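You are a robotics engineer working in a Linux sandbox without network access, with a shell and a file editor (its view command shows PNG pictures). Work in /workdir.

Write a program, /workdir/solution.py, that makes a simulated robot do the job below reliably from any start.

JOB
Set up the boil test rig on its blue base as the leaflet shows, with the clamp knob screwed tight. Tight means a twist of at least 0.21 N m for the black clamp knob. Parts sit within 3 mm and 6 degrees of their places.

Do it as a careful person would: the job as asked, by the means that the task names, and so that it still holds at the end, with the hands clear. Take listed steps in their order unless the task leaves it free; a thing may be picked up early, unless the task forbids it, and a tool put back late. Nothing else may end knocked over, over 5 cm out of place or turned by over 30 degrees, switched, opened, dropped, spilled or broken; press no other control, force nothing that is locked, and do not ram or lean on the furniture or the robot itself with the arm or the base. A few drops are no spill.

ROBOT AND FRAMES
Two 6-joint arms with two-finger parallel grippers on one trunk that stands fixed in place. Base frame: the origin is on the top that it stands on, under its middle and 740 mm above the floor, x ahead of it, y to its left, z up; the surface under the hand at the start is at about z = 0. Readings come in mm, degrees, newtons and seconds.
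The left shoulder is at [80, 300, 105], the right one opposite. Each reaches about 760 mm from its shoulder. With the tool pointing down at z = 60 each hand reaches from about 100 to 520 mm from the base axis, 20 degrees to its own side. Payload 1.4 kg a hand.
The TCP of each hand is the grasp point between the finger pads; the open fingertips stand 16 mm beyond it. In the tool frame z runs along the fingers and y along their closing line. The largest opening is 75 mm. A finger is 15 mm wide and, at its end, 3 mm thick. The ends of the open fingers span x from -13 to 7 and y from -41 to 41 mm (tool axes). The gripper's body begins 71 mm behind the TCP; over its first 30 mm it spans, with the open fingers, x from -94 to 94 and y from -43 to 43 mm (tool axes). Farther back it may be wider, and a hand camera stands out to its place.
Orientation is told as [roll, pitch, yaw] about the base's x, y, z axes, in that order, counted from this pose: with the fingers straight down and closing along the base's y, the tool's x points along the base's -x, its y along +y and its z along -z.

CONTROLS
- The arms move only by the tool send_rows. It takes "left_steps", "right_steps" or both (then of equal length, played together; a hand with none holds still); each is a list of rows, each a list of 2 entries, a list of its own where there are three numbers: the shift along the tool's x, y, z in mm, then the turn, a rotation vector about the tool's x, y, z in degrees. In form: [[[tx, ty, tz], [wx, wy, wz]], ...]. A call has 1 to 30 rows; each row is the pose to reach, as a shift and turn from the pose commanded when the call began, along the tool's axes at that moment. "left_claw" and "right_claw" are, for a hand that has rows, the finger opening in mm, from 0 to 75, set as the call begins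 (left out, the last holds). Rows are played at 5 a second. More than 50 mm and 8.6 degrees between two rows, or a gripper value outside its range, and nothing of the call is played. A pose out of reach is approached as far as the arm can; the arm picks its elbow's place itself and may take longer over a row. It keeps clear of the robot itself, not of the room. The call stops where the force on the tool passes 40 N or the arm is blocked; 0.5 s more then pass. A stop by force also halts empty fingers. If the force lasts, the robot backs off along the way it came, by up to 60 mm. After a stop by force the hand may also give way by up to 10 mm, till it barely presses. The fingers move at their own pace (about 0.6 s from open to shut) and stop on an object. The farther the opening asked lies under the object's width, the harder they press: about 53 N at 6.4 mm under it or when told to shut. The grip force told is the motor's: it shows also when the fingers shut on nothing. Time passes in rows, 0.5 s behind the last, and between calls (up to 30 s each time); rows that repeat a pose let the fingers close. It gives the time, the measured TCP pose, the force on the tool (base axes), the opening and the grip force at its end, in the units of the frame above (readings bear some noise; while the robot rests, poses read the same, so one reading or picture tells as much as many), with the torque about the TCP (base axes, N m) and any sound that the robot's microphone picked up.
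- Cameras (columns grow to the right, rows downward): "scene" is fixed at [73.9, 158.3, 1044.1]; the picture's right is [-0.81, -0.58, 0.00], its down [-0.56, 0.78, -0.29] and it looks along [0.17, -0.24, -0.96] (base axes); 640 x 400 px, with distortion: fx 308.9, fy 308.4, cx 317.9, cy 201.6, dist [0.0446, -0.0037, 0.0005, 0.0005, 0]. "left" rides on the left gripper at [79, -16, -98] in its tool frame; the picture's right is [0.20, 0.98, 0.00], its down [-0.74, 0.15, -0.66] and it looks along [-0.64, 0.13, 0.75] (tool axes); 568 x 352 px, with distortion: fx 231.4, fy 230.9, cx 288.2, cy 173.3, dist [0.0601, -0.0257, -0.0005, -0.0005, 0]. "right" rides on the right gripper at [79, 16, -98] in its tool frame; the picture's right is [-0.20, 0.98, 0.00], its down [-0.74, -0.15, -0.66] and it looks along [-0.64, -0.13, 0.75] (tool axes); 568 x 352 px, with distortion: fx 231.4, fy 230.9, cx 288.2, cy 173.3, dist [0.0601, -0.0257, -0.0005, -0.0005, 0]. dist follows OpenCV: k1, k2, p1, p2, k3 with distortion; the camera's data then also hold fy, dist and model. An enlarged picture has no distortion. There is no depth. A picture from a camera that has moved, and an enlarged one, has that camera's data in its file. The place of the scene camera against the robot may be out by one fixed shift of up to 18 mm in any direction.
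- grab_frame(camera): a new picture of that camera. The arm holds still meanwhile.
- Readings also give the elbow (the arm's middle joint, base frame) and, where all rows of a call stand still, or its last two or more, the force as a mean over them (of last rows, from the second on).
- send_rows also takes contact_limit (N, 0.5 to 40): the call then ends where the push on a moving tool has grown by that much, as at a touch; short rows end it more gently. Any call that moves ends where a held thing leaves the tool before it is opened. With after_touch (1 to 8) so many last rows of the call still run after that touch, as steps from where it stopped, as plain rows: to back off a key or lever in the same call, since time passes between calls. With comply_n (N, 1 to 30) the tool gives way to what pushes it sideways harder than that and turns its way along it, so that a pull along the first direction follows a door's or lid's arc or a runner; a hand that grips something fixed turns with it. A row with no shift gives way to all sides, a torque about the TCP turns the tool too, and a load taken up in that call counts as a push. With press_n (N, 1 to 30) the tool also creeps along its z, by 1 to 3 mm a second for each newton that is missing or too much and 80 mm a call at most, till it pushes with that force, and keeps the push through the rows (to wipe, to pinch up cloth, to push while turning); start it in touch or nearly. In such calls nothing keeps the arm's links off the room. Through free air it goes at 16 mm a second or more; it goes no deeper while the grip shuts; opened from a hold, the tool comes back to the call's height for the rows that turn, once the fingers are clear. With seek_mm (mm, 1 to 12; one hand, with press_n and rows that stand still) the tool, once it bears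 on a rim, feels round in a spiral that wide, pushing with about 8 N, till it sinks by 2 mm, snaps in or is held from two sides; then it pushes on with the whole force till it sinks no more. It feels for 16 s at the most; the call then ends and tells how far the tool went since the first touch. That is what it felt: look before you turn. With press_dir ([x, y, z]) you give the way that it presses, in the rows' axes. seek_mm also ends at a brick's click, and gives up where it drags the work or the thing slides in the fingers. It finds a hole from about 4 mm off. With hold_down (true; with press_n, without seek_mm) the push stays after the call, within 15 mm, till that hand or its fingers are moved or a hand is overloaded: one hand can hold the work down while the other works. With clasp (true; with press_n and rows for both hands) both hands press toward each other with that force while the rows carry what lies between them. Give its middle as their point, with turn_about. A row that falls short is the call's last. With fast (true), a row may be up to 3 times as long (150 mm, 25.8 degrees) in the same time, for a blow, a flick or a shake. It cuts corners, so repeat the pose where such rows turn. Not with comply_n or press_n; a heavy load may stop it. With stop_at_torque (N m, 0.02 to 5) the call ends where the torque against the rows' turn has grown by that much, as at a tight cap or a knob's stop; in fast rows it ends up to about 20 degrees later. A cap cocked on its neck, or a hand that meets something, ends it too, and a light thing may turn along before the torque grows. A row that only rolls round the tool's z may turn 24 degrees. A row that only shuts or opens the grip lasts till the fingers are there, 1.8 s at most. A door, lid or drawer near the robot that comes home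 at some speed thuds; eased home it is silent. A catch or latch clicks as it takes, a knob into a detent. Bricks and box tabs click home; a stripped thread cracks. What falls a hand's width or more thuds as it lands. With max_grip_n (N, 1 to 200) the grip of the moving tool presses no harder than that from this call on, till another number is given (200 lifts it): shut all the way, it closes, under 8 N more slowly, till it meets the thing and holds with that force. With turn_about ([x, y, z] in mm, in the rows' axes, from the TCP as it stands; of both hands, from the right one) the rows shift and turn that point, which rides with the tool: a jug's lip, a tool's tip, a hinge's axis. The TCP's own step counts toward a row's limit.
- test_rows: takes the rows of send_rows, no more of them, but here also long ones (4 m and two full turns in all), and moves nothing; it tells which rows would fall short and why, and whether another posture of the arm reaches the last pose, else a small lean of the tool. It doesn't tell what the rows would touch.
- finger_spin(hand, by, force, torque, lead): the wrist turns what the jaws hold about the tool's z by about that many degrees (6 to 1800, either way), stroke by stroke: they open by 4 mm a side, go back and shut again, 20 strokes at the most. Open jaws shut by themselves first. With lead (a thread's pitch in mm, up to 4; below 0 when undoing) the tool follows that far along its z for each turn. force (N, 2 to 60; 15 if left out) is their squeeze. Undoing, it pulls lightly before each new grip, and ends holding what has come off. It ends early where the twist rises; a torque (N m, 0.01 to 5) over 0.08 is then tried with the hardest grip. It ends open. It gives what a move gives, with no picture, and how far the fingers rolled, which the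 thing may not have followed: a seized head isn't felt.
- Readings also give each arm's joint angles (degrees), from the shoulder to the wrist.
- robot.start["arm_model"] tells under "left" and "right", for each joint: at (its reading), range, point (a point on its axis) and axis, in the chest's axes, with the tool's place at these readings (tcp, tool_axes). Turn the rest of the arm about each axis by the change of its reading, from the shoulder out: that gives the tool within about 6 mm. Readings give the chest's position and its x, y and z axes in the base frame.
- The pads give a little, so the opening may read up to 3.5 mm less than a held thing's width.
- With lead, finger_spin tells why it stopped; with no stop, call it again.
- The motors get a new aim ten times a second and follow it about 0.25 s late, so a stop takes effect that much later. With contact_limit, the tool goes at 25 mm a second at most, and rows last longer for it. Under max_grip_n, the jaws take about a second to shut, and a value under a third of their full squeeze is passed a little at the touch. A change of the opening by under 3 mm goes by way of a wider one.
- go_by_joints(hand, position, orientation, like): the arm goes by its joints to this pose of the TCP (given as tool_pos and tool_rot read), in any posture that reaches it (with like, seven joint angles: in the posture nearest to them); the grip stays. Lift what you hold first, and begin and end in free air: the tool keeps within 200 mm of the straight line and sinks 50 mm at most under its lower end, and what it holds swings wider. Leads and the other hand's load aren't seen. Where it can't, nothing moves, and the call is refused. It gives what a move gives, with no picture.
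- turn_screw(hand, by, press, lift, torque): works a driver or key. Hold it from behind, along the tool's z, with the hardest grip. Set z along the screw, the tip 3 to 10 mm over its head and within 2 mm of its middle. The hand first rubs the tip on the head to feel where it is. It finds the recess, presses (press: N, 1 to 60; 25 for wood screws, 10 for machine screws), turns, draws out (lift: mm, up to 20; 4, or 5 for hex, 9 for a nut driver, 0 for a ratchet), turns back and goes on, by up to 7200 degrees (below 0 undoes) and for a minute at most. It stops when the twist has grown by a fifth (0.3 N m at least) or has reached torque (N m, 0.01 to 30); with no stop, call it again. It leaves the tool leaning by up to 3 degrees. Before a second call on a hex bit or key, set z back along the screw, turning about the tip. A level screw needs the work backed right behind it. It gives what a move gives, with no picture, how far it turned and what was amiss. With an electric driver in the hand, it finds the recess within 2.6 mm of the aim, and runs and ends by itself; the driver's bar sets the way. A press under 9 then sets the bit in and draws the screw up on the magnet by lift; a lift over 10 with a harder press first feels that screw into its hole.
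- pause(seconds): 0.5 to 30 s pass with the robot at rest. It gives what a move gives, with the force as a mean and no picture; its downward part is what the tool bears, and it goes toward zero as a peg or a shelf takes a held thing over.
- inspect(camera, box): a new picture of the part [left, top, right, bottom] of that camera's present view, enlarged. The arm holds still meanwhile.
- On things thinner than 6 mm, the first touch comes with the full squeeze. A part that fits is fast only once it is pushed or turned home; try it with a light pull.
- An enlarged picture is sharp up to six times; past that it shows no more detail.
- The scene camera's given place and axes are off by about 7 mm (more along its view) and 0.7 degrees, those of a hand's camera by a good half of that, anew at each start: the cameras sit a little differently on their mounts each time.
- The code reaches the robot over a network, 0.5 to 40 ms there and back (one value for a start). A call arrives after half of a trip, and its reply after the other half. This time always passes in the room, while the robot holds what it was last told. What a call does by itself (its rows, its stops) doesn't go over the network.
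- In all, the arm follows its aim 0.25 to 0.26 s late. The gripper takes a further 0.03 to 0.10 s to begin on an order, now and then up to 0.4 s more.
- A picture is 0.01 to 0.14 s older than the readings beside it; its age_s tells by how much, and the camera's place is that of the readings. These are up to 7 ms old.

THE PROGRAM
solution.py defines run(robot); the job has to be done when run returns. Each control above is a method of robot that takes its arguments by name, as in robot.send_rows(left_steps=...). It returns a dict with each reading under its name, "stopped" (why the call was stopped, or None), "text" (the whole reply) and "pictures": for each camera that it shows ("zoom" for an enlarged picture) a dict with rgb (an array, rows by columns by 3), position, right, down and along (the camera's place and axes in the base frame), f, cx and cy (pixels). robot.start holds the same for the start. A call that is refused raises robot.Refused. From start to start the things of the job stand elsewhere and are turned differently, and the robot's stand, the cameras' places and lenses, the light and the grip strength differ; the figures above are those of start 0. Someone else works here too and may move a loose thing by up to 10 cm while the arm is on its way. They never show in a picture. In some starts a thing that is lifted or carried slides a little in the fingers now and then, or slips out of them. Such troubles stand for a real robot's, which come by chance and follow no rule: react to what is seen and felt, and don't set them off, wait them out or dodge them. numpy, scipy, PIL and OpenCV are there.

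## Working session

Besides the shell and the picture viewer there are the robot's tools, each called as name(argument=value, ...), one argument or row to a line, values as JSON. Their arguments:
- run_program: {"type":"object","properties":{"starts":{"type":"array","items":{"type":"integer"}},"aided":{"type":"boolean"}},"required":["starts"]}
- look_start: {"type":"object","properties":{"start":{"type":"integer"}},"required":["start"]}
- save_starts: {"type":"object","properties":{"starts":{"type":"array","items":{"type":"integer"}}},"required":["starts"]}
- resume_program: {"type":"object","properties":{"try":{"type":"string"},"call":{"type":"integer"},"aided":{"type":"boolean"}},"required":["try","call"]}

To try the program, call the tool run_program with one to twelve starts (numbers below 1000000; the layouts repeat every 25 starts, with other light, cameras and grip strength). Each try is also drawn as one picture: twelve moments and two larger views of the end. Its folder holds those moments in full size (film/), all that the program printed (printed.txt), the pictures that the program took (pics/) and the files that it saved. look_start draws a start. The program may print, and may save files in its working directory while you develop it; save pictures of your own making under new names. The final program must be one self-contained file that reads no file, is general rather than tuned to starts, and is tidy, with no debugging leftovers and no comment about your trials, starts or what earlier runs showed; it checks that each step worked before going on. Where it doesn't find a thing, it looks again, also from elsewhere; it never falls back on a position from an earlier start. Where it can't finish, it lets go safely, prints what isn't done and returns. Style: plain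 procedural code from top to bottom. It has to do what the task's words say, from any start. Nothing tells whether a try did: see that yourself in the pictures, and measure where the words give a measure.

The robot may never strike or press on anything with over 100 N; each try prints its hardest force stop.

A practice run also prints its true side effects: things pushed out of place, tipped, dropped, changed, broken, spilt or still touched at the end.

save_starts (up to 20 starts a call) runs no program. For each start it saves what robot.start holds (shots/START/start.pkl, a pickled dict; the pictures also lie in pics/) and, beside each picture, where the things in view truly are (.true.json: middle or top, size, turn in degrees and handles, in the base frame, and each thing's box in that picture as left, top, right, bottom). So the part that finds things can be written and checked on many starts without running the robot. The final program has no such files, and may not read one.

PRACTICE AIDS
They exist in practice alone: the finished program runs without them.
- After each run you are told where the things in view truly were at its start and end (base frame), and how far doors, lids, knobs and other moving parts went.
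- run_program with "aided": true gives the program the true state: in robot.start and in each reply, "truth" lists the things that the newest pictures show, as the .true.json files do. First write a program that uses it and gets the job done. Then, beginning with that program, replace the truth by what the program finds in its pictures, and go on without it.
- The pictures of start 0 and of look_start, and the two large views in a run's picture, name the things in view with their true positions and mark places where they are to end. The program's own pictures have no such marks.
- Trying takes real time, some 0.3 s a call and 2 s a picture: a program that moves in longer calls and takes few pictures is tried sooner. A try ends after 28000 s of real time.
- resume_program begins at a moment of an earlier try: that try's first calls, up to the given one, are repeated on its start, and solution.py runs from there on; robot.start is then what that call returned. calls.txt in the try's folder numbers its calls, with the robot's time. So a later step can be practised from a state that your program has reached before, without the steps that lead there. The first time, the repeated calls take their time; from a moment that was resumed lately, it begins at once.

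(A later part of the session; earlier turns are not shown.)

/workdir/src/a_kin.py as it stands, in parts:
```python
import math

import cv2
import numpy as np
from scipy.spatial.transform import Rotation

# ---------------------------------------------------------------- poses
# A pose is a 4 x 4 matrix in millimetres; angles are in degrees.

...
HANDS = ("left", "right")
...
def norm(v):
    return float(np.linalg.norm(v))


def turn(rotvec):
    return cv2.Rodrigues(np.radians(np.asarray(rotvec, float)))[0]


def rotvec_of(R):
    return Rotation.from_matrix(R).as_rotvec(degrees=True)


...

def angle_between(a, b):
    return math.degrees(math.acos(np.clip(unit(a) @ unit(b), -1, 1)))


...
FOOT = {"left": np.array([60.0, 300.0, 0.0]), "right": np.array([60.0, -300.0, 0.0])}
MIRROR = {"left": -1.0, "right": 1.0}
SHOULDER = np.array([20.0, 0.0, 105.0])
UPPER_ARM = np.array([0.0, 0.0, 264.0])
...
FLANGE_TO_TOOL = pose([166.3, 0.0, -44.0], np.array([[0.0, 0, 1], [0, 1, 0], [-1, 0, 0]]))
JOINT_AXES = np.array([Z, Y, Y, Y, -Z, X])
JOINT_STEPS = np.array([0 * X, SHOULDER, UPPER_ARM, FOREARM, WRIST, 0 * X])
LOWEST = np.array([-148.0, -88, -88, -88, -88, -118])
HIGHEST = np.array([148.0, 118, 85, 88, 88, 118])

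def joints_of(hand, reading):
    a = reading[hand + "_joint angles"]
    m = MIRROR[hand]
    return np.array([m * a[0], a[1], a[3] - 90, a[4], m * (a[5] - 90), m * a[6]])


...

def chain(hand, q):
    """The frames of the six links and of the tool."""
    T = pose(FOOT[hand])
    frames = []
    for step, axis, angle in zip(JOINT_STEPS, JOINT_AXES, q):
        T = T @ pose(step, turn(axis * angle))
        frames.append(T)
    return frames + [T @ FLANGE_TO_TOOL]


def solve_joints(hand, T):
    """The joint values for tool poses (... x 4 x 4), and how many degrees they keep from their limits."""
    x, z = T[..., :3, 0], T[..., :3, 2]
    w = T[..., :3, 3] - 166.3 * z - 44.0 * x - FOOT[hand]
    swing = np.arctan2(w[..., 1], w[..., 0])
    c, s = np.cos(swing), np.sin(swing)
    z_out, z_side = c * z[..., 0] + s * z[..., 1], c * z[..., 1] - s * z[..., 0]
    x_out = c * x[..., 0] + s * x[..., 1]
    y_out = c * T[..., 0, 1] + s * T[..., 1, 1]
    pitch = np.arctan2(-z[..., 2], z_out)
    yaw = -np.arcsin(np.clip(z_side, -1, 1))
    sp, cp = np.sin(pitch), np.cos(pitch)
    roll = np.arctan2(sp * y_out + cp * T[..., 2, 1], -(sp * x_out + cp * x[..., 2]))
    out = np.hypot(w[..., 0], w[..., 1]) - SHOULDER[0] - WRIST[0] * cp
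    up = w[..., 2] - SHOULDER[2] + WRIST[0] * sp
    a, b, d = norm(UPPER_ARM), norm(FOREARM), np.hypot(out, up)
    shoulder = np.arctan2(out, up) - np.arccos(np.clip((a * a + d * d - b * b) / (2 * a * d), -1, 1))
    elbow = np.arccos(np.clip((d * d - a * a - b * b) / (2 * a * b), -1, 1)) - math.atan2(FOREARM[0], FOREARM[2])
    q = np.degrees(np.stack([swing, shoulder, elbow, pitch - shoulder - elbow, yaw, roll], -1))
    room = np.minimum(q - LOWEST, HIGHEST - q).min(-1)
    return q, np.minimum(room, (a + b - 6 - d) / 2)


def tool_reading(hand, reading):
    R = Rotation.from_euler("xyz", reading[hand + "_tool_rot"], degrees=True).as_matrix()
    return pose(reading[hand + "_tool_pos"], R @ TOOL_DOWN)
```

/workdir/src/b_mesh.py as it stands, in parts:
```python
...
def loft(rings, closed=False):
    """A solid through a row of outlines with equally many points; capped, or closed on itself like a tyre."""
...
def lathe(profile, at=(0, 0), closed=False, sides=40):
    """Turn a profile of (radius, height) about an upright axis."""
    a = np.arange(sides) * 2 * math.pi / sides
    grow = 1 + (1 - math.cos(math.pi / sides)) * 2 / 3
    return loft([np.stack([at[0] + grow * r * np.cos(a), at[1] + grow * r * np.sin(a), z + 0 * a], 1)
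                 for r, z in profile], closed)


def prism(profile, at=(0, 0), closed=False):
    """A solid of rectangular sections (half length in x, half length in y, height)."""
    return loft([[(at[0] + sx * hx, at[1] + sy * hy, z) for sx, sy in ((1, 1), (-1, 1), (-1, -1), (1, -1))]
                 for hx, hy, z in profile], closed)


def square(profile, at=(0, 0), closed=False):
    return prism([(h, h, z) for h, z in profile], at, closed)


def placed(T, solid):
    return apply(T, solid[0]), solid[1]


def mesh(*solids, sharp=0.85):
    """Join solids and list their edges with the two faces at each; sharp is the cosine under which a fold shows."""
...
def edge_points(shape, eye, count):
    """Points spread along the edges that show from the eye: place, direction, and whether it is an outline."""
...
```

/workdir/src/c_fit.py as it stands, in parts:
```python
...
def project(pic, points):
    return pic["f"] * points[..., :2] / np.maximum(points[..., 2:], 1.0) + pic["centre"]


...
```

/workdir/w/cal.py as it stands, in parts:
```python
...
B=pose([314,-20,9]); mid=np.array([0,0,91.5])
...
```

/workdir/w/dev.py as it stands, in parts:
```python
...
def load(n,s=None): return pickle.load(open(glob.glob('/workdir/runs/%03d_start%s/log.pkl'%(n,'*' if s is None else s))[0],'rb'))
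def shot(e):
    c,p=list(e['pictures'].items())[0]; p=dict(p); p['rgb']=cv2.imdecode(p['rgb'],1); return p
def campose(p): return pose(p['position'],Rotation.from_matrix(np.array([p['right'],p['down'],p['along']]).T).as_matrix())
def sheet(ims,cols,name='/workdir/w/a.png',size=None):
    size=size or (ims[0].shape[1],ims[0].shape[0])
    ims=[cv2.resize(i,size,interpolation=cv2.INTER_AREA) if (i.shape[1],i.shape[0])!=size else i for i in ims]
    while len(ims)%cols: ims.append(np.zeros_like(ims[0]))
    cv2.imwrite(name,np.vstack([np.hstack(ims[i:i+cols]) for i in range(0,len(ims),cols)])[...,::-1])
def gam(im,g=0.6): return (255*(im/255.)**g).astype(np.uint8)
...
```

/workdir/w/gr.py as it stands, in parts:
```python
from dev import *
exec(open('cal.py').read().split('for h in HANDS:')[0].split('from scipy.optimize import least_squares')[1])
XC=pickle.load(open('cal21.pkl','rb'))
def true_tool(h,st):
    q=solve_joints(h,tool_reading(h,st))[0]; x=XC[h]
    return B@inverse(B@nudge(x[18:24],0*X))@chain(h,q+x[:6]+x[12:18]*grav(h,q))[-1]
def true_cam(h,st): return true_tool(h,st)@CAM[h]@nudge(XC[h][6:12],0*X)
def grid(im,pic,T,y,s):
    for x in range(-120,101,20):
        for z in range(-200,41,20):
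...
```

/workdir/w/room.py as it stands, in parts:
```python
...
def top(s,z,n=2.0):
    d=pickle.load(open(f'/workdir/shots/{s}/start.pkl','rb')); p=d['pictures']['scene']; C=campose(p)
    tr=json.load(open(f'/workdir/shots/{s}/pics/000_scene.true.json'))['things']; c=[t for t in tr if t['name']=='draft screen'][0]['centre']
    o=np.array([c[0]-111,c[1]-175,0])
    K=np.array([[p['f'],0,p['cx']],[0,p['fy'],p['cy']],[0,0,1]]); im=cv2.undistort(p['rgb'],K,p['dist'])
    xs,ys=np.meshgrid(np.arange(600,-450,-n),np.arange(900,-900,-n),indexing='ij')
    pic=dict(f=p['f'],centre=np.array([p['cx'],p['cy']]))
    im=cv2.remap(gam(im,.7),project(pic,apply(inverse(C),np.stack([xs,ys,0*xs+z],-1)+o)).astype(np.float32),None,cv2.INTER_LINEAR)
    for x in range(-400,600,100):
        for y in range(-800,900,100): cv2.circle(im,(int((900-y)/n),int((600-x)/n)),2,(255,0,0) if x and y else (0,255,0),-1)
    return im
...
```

```bash
cd /workdir
python3 - <<'EOF'
import re
s=open('src/a_kin.py').read()
s=s.replace('''import math

import cv2''','''import math
from types import SimpleNamespace as Record

import cv2''').replace('''from scipy.spatial.transform import Rotation
''','''from scipy.optimize import least_squares
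from scipy.spatial.transform import Rotation


class Trouble(Exception):
    """A step that could not be done as planned."""

''')
s=s.replace("# A pose is a 4 x 4 matrix in millimetres; angles are in degrees.","# A pose is a 4 x 4 matrix in millimetres, or an array of them; angles are in degrees.")
a=s.index('def rotvec_of'); b=s.index('def angle_between')
s=s[:a]+'''def spin(axis, angles):
    """Turns about one unit axis by an array of angles."""
    K, a = np.cross(np.eye(3), axis), np.radians(angles)[..., None, None]
    return np.eye(3) + np.sin(a) * K + (1 - np.cos(a)) * (K @ K)


def rotvec_of(R):
    return Rotation.from_matrix(R).as_rotvec(degrees=True)


def pose(p=(0, 0, 0), R=np.eye(3)):
    T = np.zeros((np.shape(p)[:-1] or np.shape(R)[:-2]) + (4, 4))
    T[..., :3, :3], T[..., :3, 3], T[..., 3, 3] = R, p, 1
    return T


def inverse(T):
    back = np.swapaxes(T[..., :3, :3], -1, -2)
    return pose(-(back @ T[..., :3, 3:])[..., 0], back)


def apply(T, points):
    shift = T[..., None, :3, 3] if T.ndim > 2 and np.ndim(points) > 1 else T[..., :3, 3]
    return np.asarray(points, float) @ np.swapaxes(T[..., :3, :3], -1, -2) + shift


def shifted(T, shift):
    return pose(T[..., :3, 3] + shift, T[..., :3, :3])


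def turned(T, rotvec, about):
    R = turn(rotvec)
    return pose(about - R @ about, R) @ T


'''+s[b:]
a=s.index('def joints_of'); b=s.index('def solve_joints')
s=s[:a]+'''def chain(hand, q):
    """The frames of the six links and of the tool, for one set of joint values or an array of them."""
    frames = [pose(FOOT[hand])]
    for step, axis, angle in zip(JOINT_STEPS, JOINT_AXES, np.moveaxis(q, -1, 0)):
        frames.append(frames[-1] @ pose(step, spin(axis, angle)))
    return frames[1:] + [frames[-1] @ FLANGE_TO_TOOL]


'''+s[b:]
s=s.replace('MIRROR = {"left": -1.0, "right": 1.0}\n','')
s=s.replace('def solve_joints(hand, T):\n    """The joint values for tool poses (... x 4 x 4), and how many degrees they keep from their limits."""','def solve_joints(hand, T, offsets=0.0):\n    """The joint values for tool poses, and how many degrees they keep from their limits."""')
s=s.replace('room = np.minimum(q - LOWEST, HIGHEST - q).min(-1)','room = np.minimum(q - offsets - LOWEST, HIGHEST + offsets - q).min(-1)')
open('src/a_kin.py','w').write(s)
EOF
cat >> w/dev.py <<'EOF'
def joints_of(hand, reading):
    a = reading[hand + "_joint angles"]; m = {'left':-1,'right':1}[hand]
    return np.array([m * a[0], a[1], a[3] - 90, a[4], m * (a[5] - 90), m * a[6]])
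EOF
cd w; cat > t.py <<'EOF'
from dev import *
L=load(7,21); E=[e for e in L if e['tag']]
L6=[e for e in load(6,21) if e['pictures']]
ims=[gam(shot(e)['rgb']) for e in (E[0],E[8],E[40],E[50])]
print([(i,e['tag'],e['state']['right_grip_width']) for i,e in enumerate(L6)])
ims+=[gam(shot(e)['rgb']) for e in L6 if 'fing' in str(e['tag']) or 'w' in str(e['tag'])][:5]
sheet(ims,3)
EOF
python3 t.py
```

```text
[(0, 'gripa', 74.9), (1, 'gripa', 74.9), (2, 'gripa', 74.9), (3, 'gripb', 74.9), (4, 'gripb', 74.9), (5, 'gripb', 74.9), (6, 'gripc', 74.9), (7, 'gripc', 74.9), (8, 'gripc', 74.9), (9, 'w75', 74.9), (10, 'wz75', 74.9), (11, 'w50', 50.0), (12, 'wz50', 50.0), (13, 'w25', 25.1), (14, 'wz25', 25.1), (15, 'w0', 0.0), (16, 'wz0', 0.0)]
```

View /workdir/w/a.png

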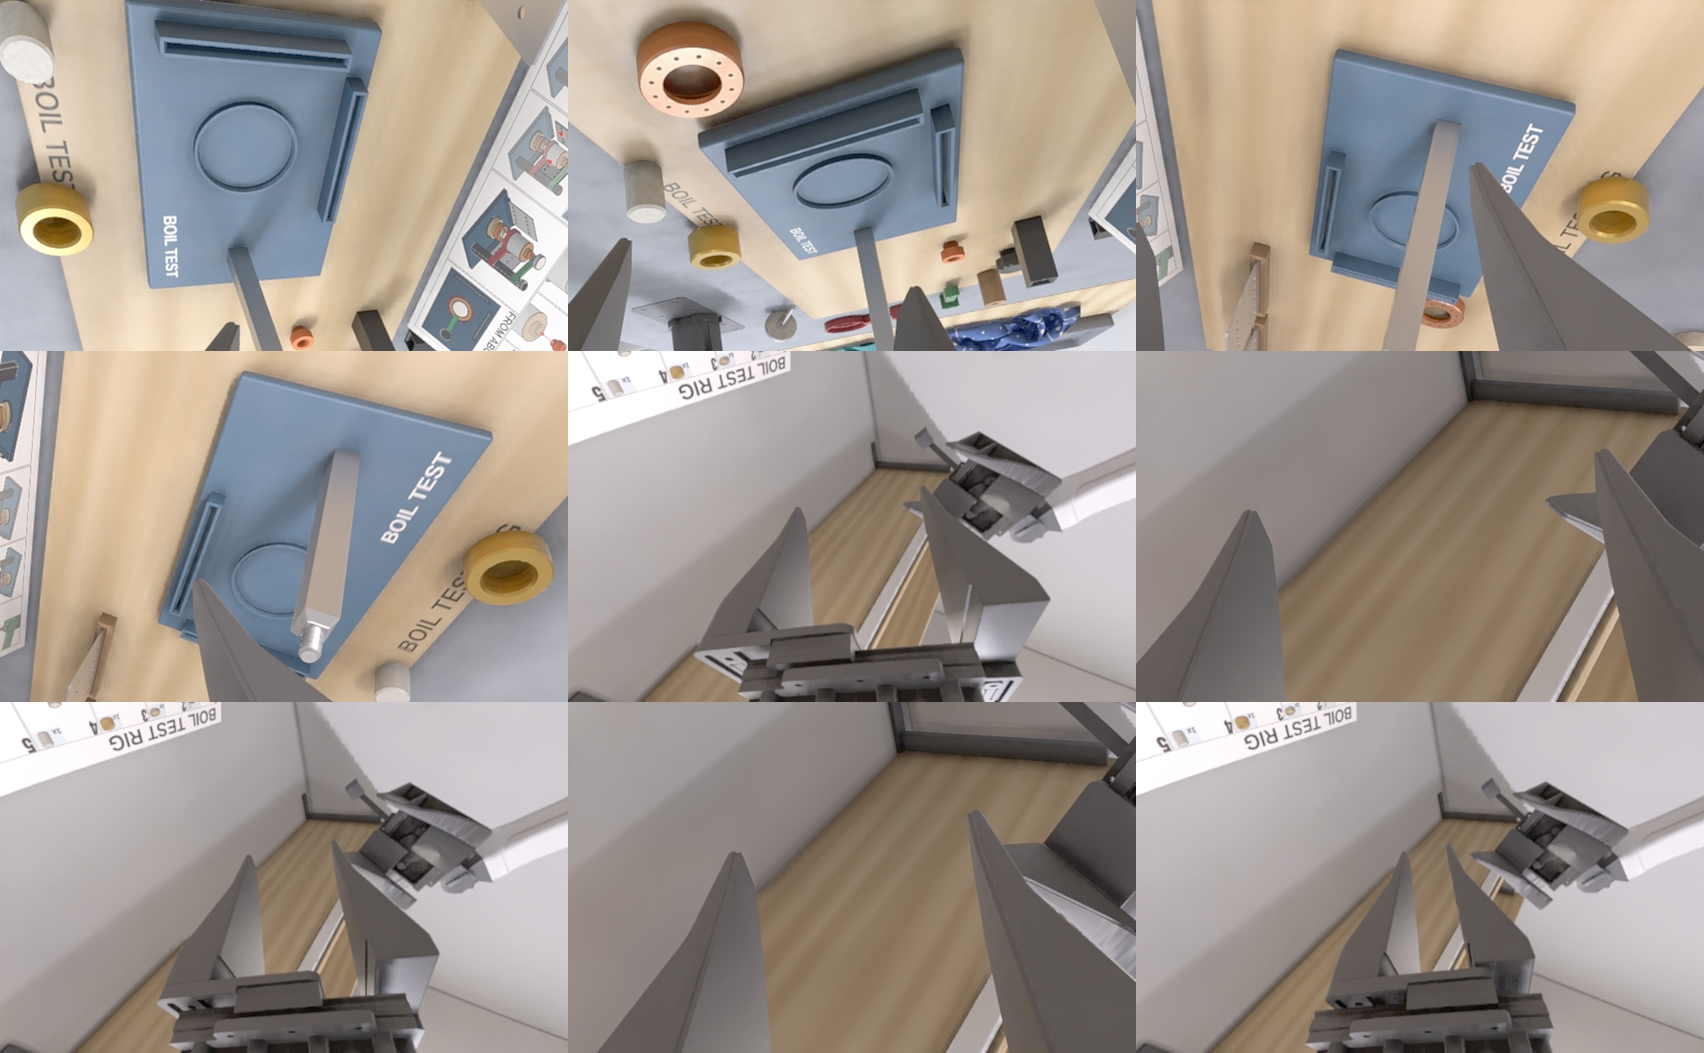

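```bash
cd /workdir; cat > src/d_parts.py <<'EOF'


# ---------------------------------------------------------------- the parts
# Each kind has a mesh to see it by, blocks to keep clear of, and grips as (point, heading, width, merit).

def block(centre, half, corner=0.0, R=np.eye(3)):
    return pose(centre, R), np.array(half, float), corner


def box(low, high):
    return block(np.add(low, high) / 2, np.subtract(high, low) / 2)


def drum(radius, bottom, top, at=(0, 0)):
    return block([*at, (bottom + top) / 2], [radius, radius, (top - bottom) / 2], radius)


def moved(T, blocks):
    return [(T @ P, half, corner) for P, half, corner in blocks]


def grips(width, heights, along=(0,), headings=(0,), merit=0.0):
    """The first height holds best; each one after it is a little worse."""
    return [(np.array([x, 0.0, z]), h, width, merit - 0.5 * i) for i, z in enumerate(heights) for x in along for h in headings]


def skin_of(shape, spacing):
    """Points along a shape's sharp edges, about that far apart."""
    a, b = shape["V"][shape["ends"][shape["fold"]]].transpose(1, 0, 2)
    points = np.vstack([np.linspace(u, v, 2 + int(2 * norm(u - v) / spacing)) for u, v in zip(a, b)])
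    return points[np.unique(np.floor(points / spacing), axis=0, return_index=True)[1]]


def kind(name, solids, blocks=(), holds=(), turns=1, flips=False, rests=(0,), colour=None, sharp=0.85):
    """turns: how often it maps on itself about its axis (24 when round); rests: the tilts that it can lie at."""
    shape = mesh(*solids, sharp=sharp)
    same = pose(R=spin(Z, np.arange(turns) * 360.0 / turns))
    return Record(name=name, shape=shape, blocks=list(blocks), grips=list(holds), turns=turns, rests=rests, colour=colour,
                  same=np.concatenate([same, same @ pose(R=turn(Y * 180))]) if flips else same,
                  middle=shape["middle"], radius=shape["radius"], skin=skin_of(shape, 7.0))


def sleeve(half):
    return square([(9.3, -half), (11.5, -half), (11.5, half), (9.3, half), (7.6, half - 1.8), (7.6, 1.8 - half)], closed=True)


def slot(at, across):
    profile = [(47.2, 1.8, 10), (50.25, 4.87, 10), (50.25, 4.87, 24), (49, 2.7, 24), (47.2, 1.8, 22)]
    return prism([(b, a, z) if across else (a, b, z) for a, b, z in profile], at, closed=True)


ROUND = 24
STOVE, POST, BACK_SLOT, SIDE_SLOT = (-5, 22), (-5, -68), (55, 22), (-5, 88)

BASE = kind("blue base", [
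    prism([(66.5, 99.5, 0), (67, 100, 0.5), (67, 100, 9.4), (66.4, 99.4, 10)]),
    lathe([(29.2, 10), (32, 10), (32, 14), (30.2, 14), (29.2, 13)], STOVE, closed=True),
    square([(7, 10), (7, 163.5), (4.4, 168.5)], POST), lathe([(3.7, 168.5), (3.7, 183), (2.7, 184)], POST, sides=16),
    slot(SIDE_SLOT, False), slot(BACK_SLOT, True)],
    [box((-67, -100, 0), (67, 100, 10)), drum(32, 10, 14, STOVE), box((-12, -75, 10), (2, -61, 168)),
     drum(4, 168, 186, POST), box((-55, 83, 10), (45, 93, 24)), box((50, -28, 10), (60, 72, 24))])
TILE = kind("heat tile", [lathe([(26.5, -7), (28, -5.5), (28, 6.5), (27.5, 7), (22.2, 7), (21.2, 6), (21.2, 0.5)])],
            [drum(28, -7, 7)], grips(56, (3, 4.5, 6, 7.5)), ROUND, rests=(0, 90, 180))
BURNER = kind("burner", [lathe([(19, -11), (20, -10), (20, 9.5), (18.5, 11), (13.5, 11), (12, 9.5), (12, -7)])],
              [drum(20, -11, 11)], grips(40, (3, 5, 7, 9)), ROUND, rests=(0, 90, 180))
WICK = kind("wick", [lathe([(10, -15), (11, -14), (11, 14), (10, 15)])],
            [drum(11, -15, 15)], grips(22, (8, 10.5, 12, 13.5)), ROUND, True, (0, 90))
SIMMER = kind("simmer ring", [lathe([(21.5, -6), (23, -6), (23, 5), (22, 6), (13.1, 6), (13.1, 2), (21.5, 2)], closed=True)],
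              [drum(23, -6, 6)], grips(46, (1.5, 3, 4.5, 6)), ROUND, rests=(0, 90, 180))
SPACER = kind("spacer", [sleeve(29.5)], [block((0, 0, 0), (11.5, 11.5, 29.5))], grips(23, (19, 23, 26)), 4, True, (0, 90))
POT_RING = kind("pot ring", [
    sleeve(10), prism([(23.5, 6, -10), (23.5, 6, 2)], (34.9, 0)),
    lathe([(21.5, -10), (33, -10), (33, 2), (30.5, 2), (29.5, 1), (29.5, -7.5), (21.5, -7.5)], (90, 0), closed=True)],
    [block((0, 0, 0), (11.5, 11.5, 10)), box((11, -6, -10), (58, 6, 2)), drum(33, -10, 2, (90, 0))],
    grips(23, (2, 5), headings=(0, 180)) + grips(12, (-2.5, 0, 2), (22, 34, 46), (0, 180), -0.5)
    + grips(66, (-2.5, 0), (90,), range(0, 360, 20), -2), rests=(0, 180))
POT = kind("pot", [lathe([(26, -25), (28, -23), (28, 25), (26.5, 25), (26.5, -23)])],
           [drum(28, -25, 25)], grips(56, (14, 18)), ROUND, rests=(0, 90, 180))
LID = kind("lid", [lathe([(23.5, -8.5), (25, -3), (29, -3), (29, 0), (13, 0), (13, 8.5), (9, 8.5), (7.5, 7), (7.5, -8.5)], closed=True)],
           [drum(25, -8.5, -3), drum(29, -3, 0), drum(13, 0, 8.5)],
           grips(26, (6, 7.5, 9, 10.5)) + grips(58, (-1.5, 1), merit=-4), ROUND, rests=(0, 90, 180))
BUNG = kind("bung", [lathe([(6.8, -8.5), (7.4, -0.4), (11, -0.4), (11, 8.5), (6.3, 8.5), (3.9, 4), (3.9, -8.5)], closed=True)],
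            [drum(7.4, -8.5, -0.4), drum(11, -0.4, 8.5)], grips(22, (4, 6, 7.5, 9, 10.5)) + grips(22, (2, 0.5), merit=-1),
            ROUND, rests=(0, 90, 180))
PROBE_ARM = kind("probe arm", [
    sleeve(10), prism([(35.5, 6, -5), (35.5, 6, 5.5)], (46.9, 0)),
    lathe([(3, -4), (9, -4), (9, 8), (5.4, 8), (3, 4)], (90, 0), closed=True, sides=24)],
    [block((0, 0, 0), (11.5, 11.5, 10)), box((11, -6, -5), (82, 6, 6)), drum(9, -4, 8, (90, 0))],
    grips(23, (2, 5), headings=(0, 180)) + grips(12, (0, 2.5), (24, 40, 60), (0, 180), -0.5), rests=(0, 180))
KNOB = kind("knob", [lathe([(10, -11), (10, -3), (15.5, -3), (15.5, 10), (14.5, 11)])],
            [drum(10, -11, -3), drum(16, -3, 11)], grips(32, (4, 6, 8)), ROUND, rests=(0, 90, 180))
THERMOMETER = kind("thermometer", [lathe([(0.5, -44), (2, -39), (2, 32), (21, 32), (21, 44)])],
                   [drum(2, -44, 32), drum(21, 32, 44)], grips(42, (38, 40)), ROUND, rests=(90, 75, 180))
SCREEN = kind("draft screen", [prism([(43, 1, -45), (46, 1, -42), (46, 1, 42), (43, 1, 45)])],
              [block((0, 0, 0), (46, 1, 45))], grips(2, (33, 38), (0, -20, 20, -36, 36)), 2, rests=(0,))
LEAFLET = kind("leaflet", [placed(pose(R=turn(Y * 27)), prism([(0.5, 210, 0), (0.5, 210, 297)]))],
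               [block((69, 0, 132), (4, 212, 150), R=turn(Y * 27)), box((20, -212, 0), (193, 212, 30))])

# The bench's fixed furniture, from the middle of the blue base's underside.
BOARD = box((-120, -380, -9), (180, 380, 0))
FURNITURE = [box((104, 124, 0), (118, 226, 15)), box((104, 249, 0), (118, 351, 15)), drum(14, 0, 43, (120, -340)),
             box((405, -1500, 0), (900, 1500, 900)), box((-900, 605, 0), (900, 900, 900)), box((-900, -1500, 650), (900, 1500, 900))]
EOF
cat > src/e_space.py <<'EOF'


# ---------------------------------------------------------------- the robot's body and the room around it
# The robot is a set of balls (x, y, z, radius); all that it must keep clear of is a list of blocks.

def beads(a, b, radius, count):
    return np.column_stack([np.linspace(a, b, count), np.full(count, float(radius))])


FINGER_SECTIONS = np.array([(16, -5, -0.45, 2.25), (-10.6, -29, 0.4, 7.1), (-27, -42, 1.2, 14), (-49, -85, 2.3, 23), (-64, -95, 2.5, 26)])
PINCH = np.array([1.0, 0.0, 10.0])
WIDEST = 75.0


def finger_beads(z):
    back, inner, outer = (np.interp(-z, -FINGER_SECTIONS[:, 0], column) for column in FINGER_SECTIONS.T[1:])
    r = (outer - inner) / 2
    return beads((7 - r, inner + r, z), (back + r, inner + r, z), r, 2 + int((7 - back - 2 * r) / max(1.7 * r, 4.5)))


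FINGER_BALLS = np.vstack([finger_beads(z) for z in (14.6, 10, 5, -1, -8, -16, -25, -36, -48, -60)])
PALM_BALLS = np.vstack([beads((x, -32, -72), (x, 32, -72), 21, 4) for x in (-78, -55, -32, -9)]
                       + [beads((x, -42, -60), (x, 42, -60), 7, 8) for x in (-91, 4)]
                       + [beads((-44, 0, -100), (-44, 0, -190), 33, 4)])
LINK_BALLS = {1: beads((0, 0, 150), (0, 0, 264), 50, 4), 2: beads((45, 0, 55), (215, 0, 60), 45, 5),
              3: np.array([(0, 0, 0, 46), (35, 0, 45, 38), (74, 0, 56, 42), (74, 0, 0, 38.0)])}
MAST = [drum(52, 0, 48, (-5, 0)), drum(40, 48, 130, (-10, 0)), block((-88, 0, 330), (28, 28, 250), 28, turn(-Y * 18.6)),
        box((-220, -90, 560), (-30, 90, 800))]
FEET = [b for x, y, _ in FOOT.values() for b in (box((x - 40, y - 102, 0), (x + 38, y + 102, 7)), drum(46, 0, 150, (x + 6, y)))]
TABLE = box((-2000, -2000, -500), (2000, 2000, 0))


def gripper_mesh(opening):
    finger = loft([[(7, opening / 2 + outer, z), (back, opening / 2 + outer, z), (back, opening / 2 + inner, z),
                    (7, opening / 2 + inner, z)] for z, back, inner, outer in FINGER_SECTIONS[::-1]])
    other = finger[0] * [1, -1, 1], finger[1][:, ::-1]
    return mesh(finger, other, prism([(52, 48, -88), (52, 48, -56)], (-43, 0)), lathe([(30, -200), (30, -88)], (-44, 0), sides=8))


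def hand_balls(arm, opening):
    """The fingers, and the palm with its camera, in the tool's frame."""
    finger = FINGER_BALLS + [0, opening / 2, 0, 0]
    camera = arm.given_mount[:3, 3] - 13 * arm.given_mount[:3, 2]
    return [np.vstack([finger, finger * [1, -1, 1, 1]]),
            np.vstack([PALM_BALLS, beads((-14, 0, -120), camera - 8 * Z, 11, 8), [(*camera, 21)]])]


def link_balls(frames):
    return np.concatenate([apply(frames[k], balls[:, :3]) for k, balls in LINK_BALLS.items()], -2), \
        np.concatenate([balls[:, 3] for balls in LINK_BALLS.values()])


def arm_blocks(arm, q, opening=WIDEST):
    """An arm in that posture, as something for the other arm to keep clear of."""
    frames = chain(arm.hand, q)
    half = opening / 2
    palm = [box((-95, -half - 28, -92), (10, half + 28, -30)), box((-45, -half - 15, -30), (8, half + 15, 17)),
            drum(32, -200, -88, (-44, 0)), box((-14, -32, -132), (104, 32, -92))]
    return moved(frames[-1], palm) + [drum(r, p[2] - r, p[2] + r, p[:2]) for p, r in zip(*link_balls(frames))]


def stacked(blocks):
    frames, halves, corners = (np.array(column, np.float32) for column in zip(*blocks))
    return frames[:, :3, 3], frames[:, :3, :3], halves, corners, (np.abs(frames[:, :3, :3]) @ halves[..., None])[..., 0]


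def clearance(balls, radii, stack, enough):
    """How far each set of balls (sets x balls x 3) keeps from the stacked blocks, counted up to enough."""
    centres, axes, halves, corners, extents = stack
    balls, radii = balls.astype(np.float32), np.asarray(radii, np.float32)
    low, high = (balls - radii[..., None]).min(1) - enough, (balls + radii[..., None]).max(1) + enough
    pairs = np.argwhere(((low[:, None] < centres + extents) & (high[:, None] > centres - extents)).all(2))
    least = np.full(len(balls), float(enough))
    for first in range(0, len(pairs), 1000):
        i, k = pairs[first:first + 1000].T
        out = np.abs((balls[i] - centres[k, None]) @ axes[k]) - halves[k, None]
        a, b, up = out[..., 0] + corners[k, None], out[..., 1] + corners[k, None], out[..., 2]
        flat = np.sqrt(np.maximum(a, 0) ** 2 + np.maximum(b, 0) ** 2) + np.minimum(np.maximum(a, b), 0) - corners[k, None]
        far = np.sqrt(np.maximum(flat, 0) ** 2 + np.maximum(up, 0) ** 2) + np.minimum(np.maximum(flat, up), 0)
        np.minimum.at(least, i, (far - radii).min(1))
    return least


def arm_clearance(arm, q, groups, stack, enough):
    """How far the arm and the groups of balls on its tool keep from the blocks, in each posture."""
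    frames = chain(arm.hand, q)
    sets = [link_balls(frames)] + [(apply(frames[-1], group[:, :3]), group[:, 3]) for group in groups]
    return np.min([clearance(balls, radii, stack, enough) for balls, radii in sets], 0)


def supports(job):
    return [TABLE] + (moved(job.base.pose, [BOARD]) if job.base.pose is not None else [])


def obstacles(job, without=None):
    """All that stands on or around the bench, the arms aside."""
    blocks = MAST + FEET + (moved(job.base.pose, FURNITURE) if job.base.pose is not None else [])
    for thing in job.things:
        if thing.pose is not None and thing is not without and not thing.held:
            blocks = blocks + moved(thing.pose, thing.kind.blocks)
    return blocks


def other_arm(job, arm):
    return job.arms["left" if arm.hand == "right" else "right"]


# ---------------------------------------------------------------- paths

SWEEP = np.array([7.0, 7.0, 6.0, 4.5, 3.5, 2.5])
MARGIN = 14.0


def sweep(a, b):
    """About how many millimetres the hand sweeps between two postures."""
    return np.linalg.norm((a - b) * SWEEP, axis=-1)


def find_path(job, arm, start, goal, groups, stack):
    """Postures from start to goal with free straight ways between them; the margin may be less near the ends."""
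    ends = np.array([start, goal])
    at_ends = arm_clearance(arm, ends, groups, stack, MARGIN)

    def free(q):
        need = np.minimum((at_ends + 0.12 * sweep(q[:, None], ends)).min(1), MARGIN) - 1
        return arm_clearance(arm, q, groups, stack, MARGIN) >= need

    def passable(a, b):
        return free(np.linspace(a, b, 3 + int(sweep(a, b) / 14))[1:-1]).all()

    if passable(start, goal):
        return ends
    for count in (120, 300):
        mix, tuck = job.dice.uniform(-0.3, 1.3, (count, 1)).clip(0, 1), job.dice.uniform(0, 1, (count, 1)) ** 2
        nodes = start + mix * (goal - start)
        nodes += tuck * (arm.home - nodes) * [0, 1, 1, 0.5, 0.5, 0] + job.dice.normal(size=(count, 6)) * 50 / SWEEP
        nodes = np.clip(nodes, LOWEST + 8, HIGHEST - 8)
        nodes = np.vstack([ends, nodes[free(nodes)]])
        lengths, sound = sweep(nodes[:, None], nodes) + 30, set()
        lengths[0, 1] = lengths[1, 0] = np.inf
        for _ in range(count):
            before = dijkstra(lengths, indices=1, return_predecessors=True)[1]
            if before[0] < 0:
                break
            route = [0]
            while route[-1] != 1:
                route.append(before[route[-1]])
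            for a, b in zip(route, route[1:]):
                if (a, b) not in sound and not passable(nodes[a], nodes[b]):
                    lengths[a, b] = lengths[b, a] = np.inf
                    break
                sound.add((a, b))
            else:
                return nodes[route]
    raise Trouble(f"no free way for the {arm.hand} arm")
EOF
sed -i 's/^from scipy.optimize import least_squares/from scipy.optimize import least_squares\nfrom scipy.sparse.csgraph import dijkstra/' src/a_kin.py
cd w; cat > t.py <<'EOF'
from dev import *
ims=[]
for s in (24,13,15,14):
    d=pickle.load(open(f'/workdir/shots/{s}/start.pkl','rb')); p=d['pictures']['scene']
    K=np.array([[p['f'],0,p['cx']],[0,p['fy'],p['cy']],[0,0,1]]); im=gam(cv2.undistort(p['rgb'],K,p['dist']),.7); k=1.5
    im=cv2.resize(im,None,fx=k,fy=k); B=inverse(campose(p)); pic=dict(f=p['f']*k,centre=np.array([p['cx'],p['cy']])*k)
    for h in HANDS:
        arm=Record(hand=h,given_mount=inverse(tool_reading(h,d))@campose(d['pictures'][h])); q=joints_of(h,d); F=chain(h,q)
        for P,r in [link_balls(F)]+[(apply(F[-1],g[:,:3]),g[:,3]) for g in hand_balls(arm,75)]:
            v=apply(B,P)
            for u,rr in zip(project(pic,v),r*pic['f']/v[:,2]): cv2.circle(im,(int(u[0]),int(u[1])),int(rr),(255,0,255),1)
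    for T,hf,c in MAST+FEET+moved(pose([314,-120,9]),[BOARD]+FURNITURE[:3]):
        m=mesh(lathe([(c,-hf[2]),(c,hf[2])]) if c else prism([(hf[0],hf[1],-hf[2]),(hf[0],hf[1],hf[2])]))
        P=edge_points(m,inverse(B@T)[:3,3],600)[0]
        for u in project(pic,apply(B@T,P)): cv2.circle(im,(int(u[0]),int(u[1])),0,(0,255,0),1)
    ims.append(im)
sheet(ims,2)
print(len(FINGER_BALLS),[len(k.skin) for k in (TILE,POT_RING,THERMOMETER,SCREEN,SPACER)])
EOF
python3 t.py
```

```text
54 [116, 178, 56, 104, 72]
```

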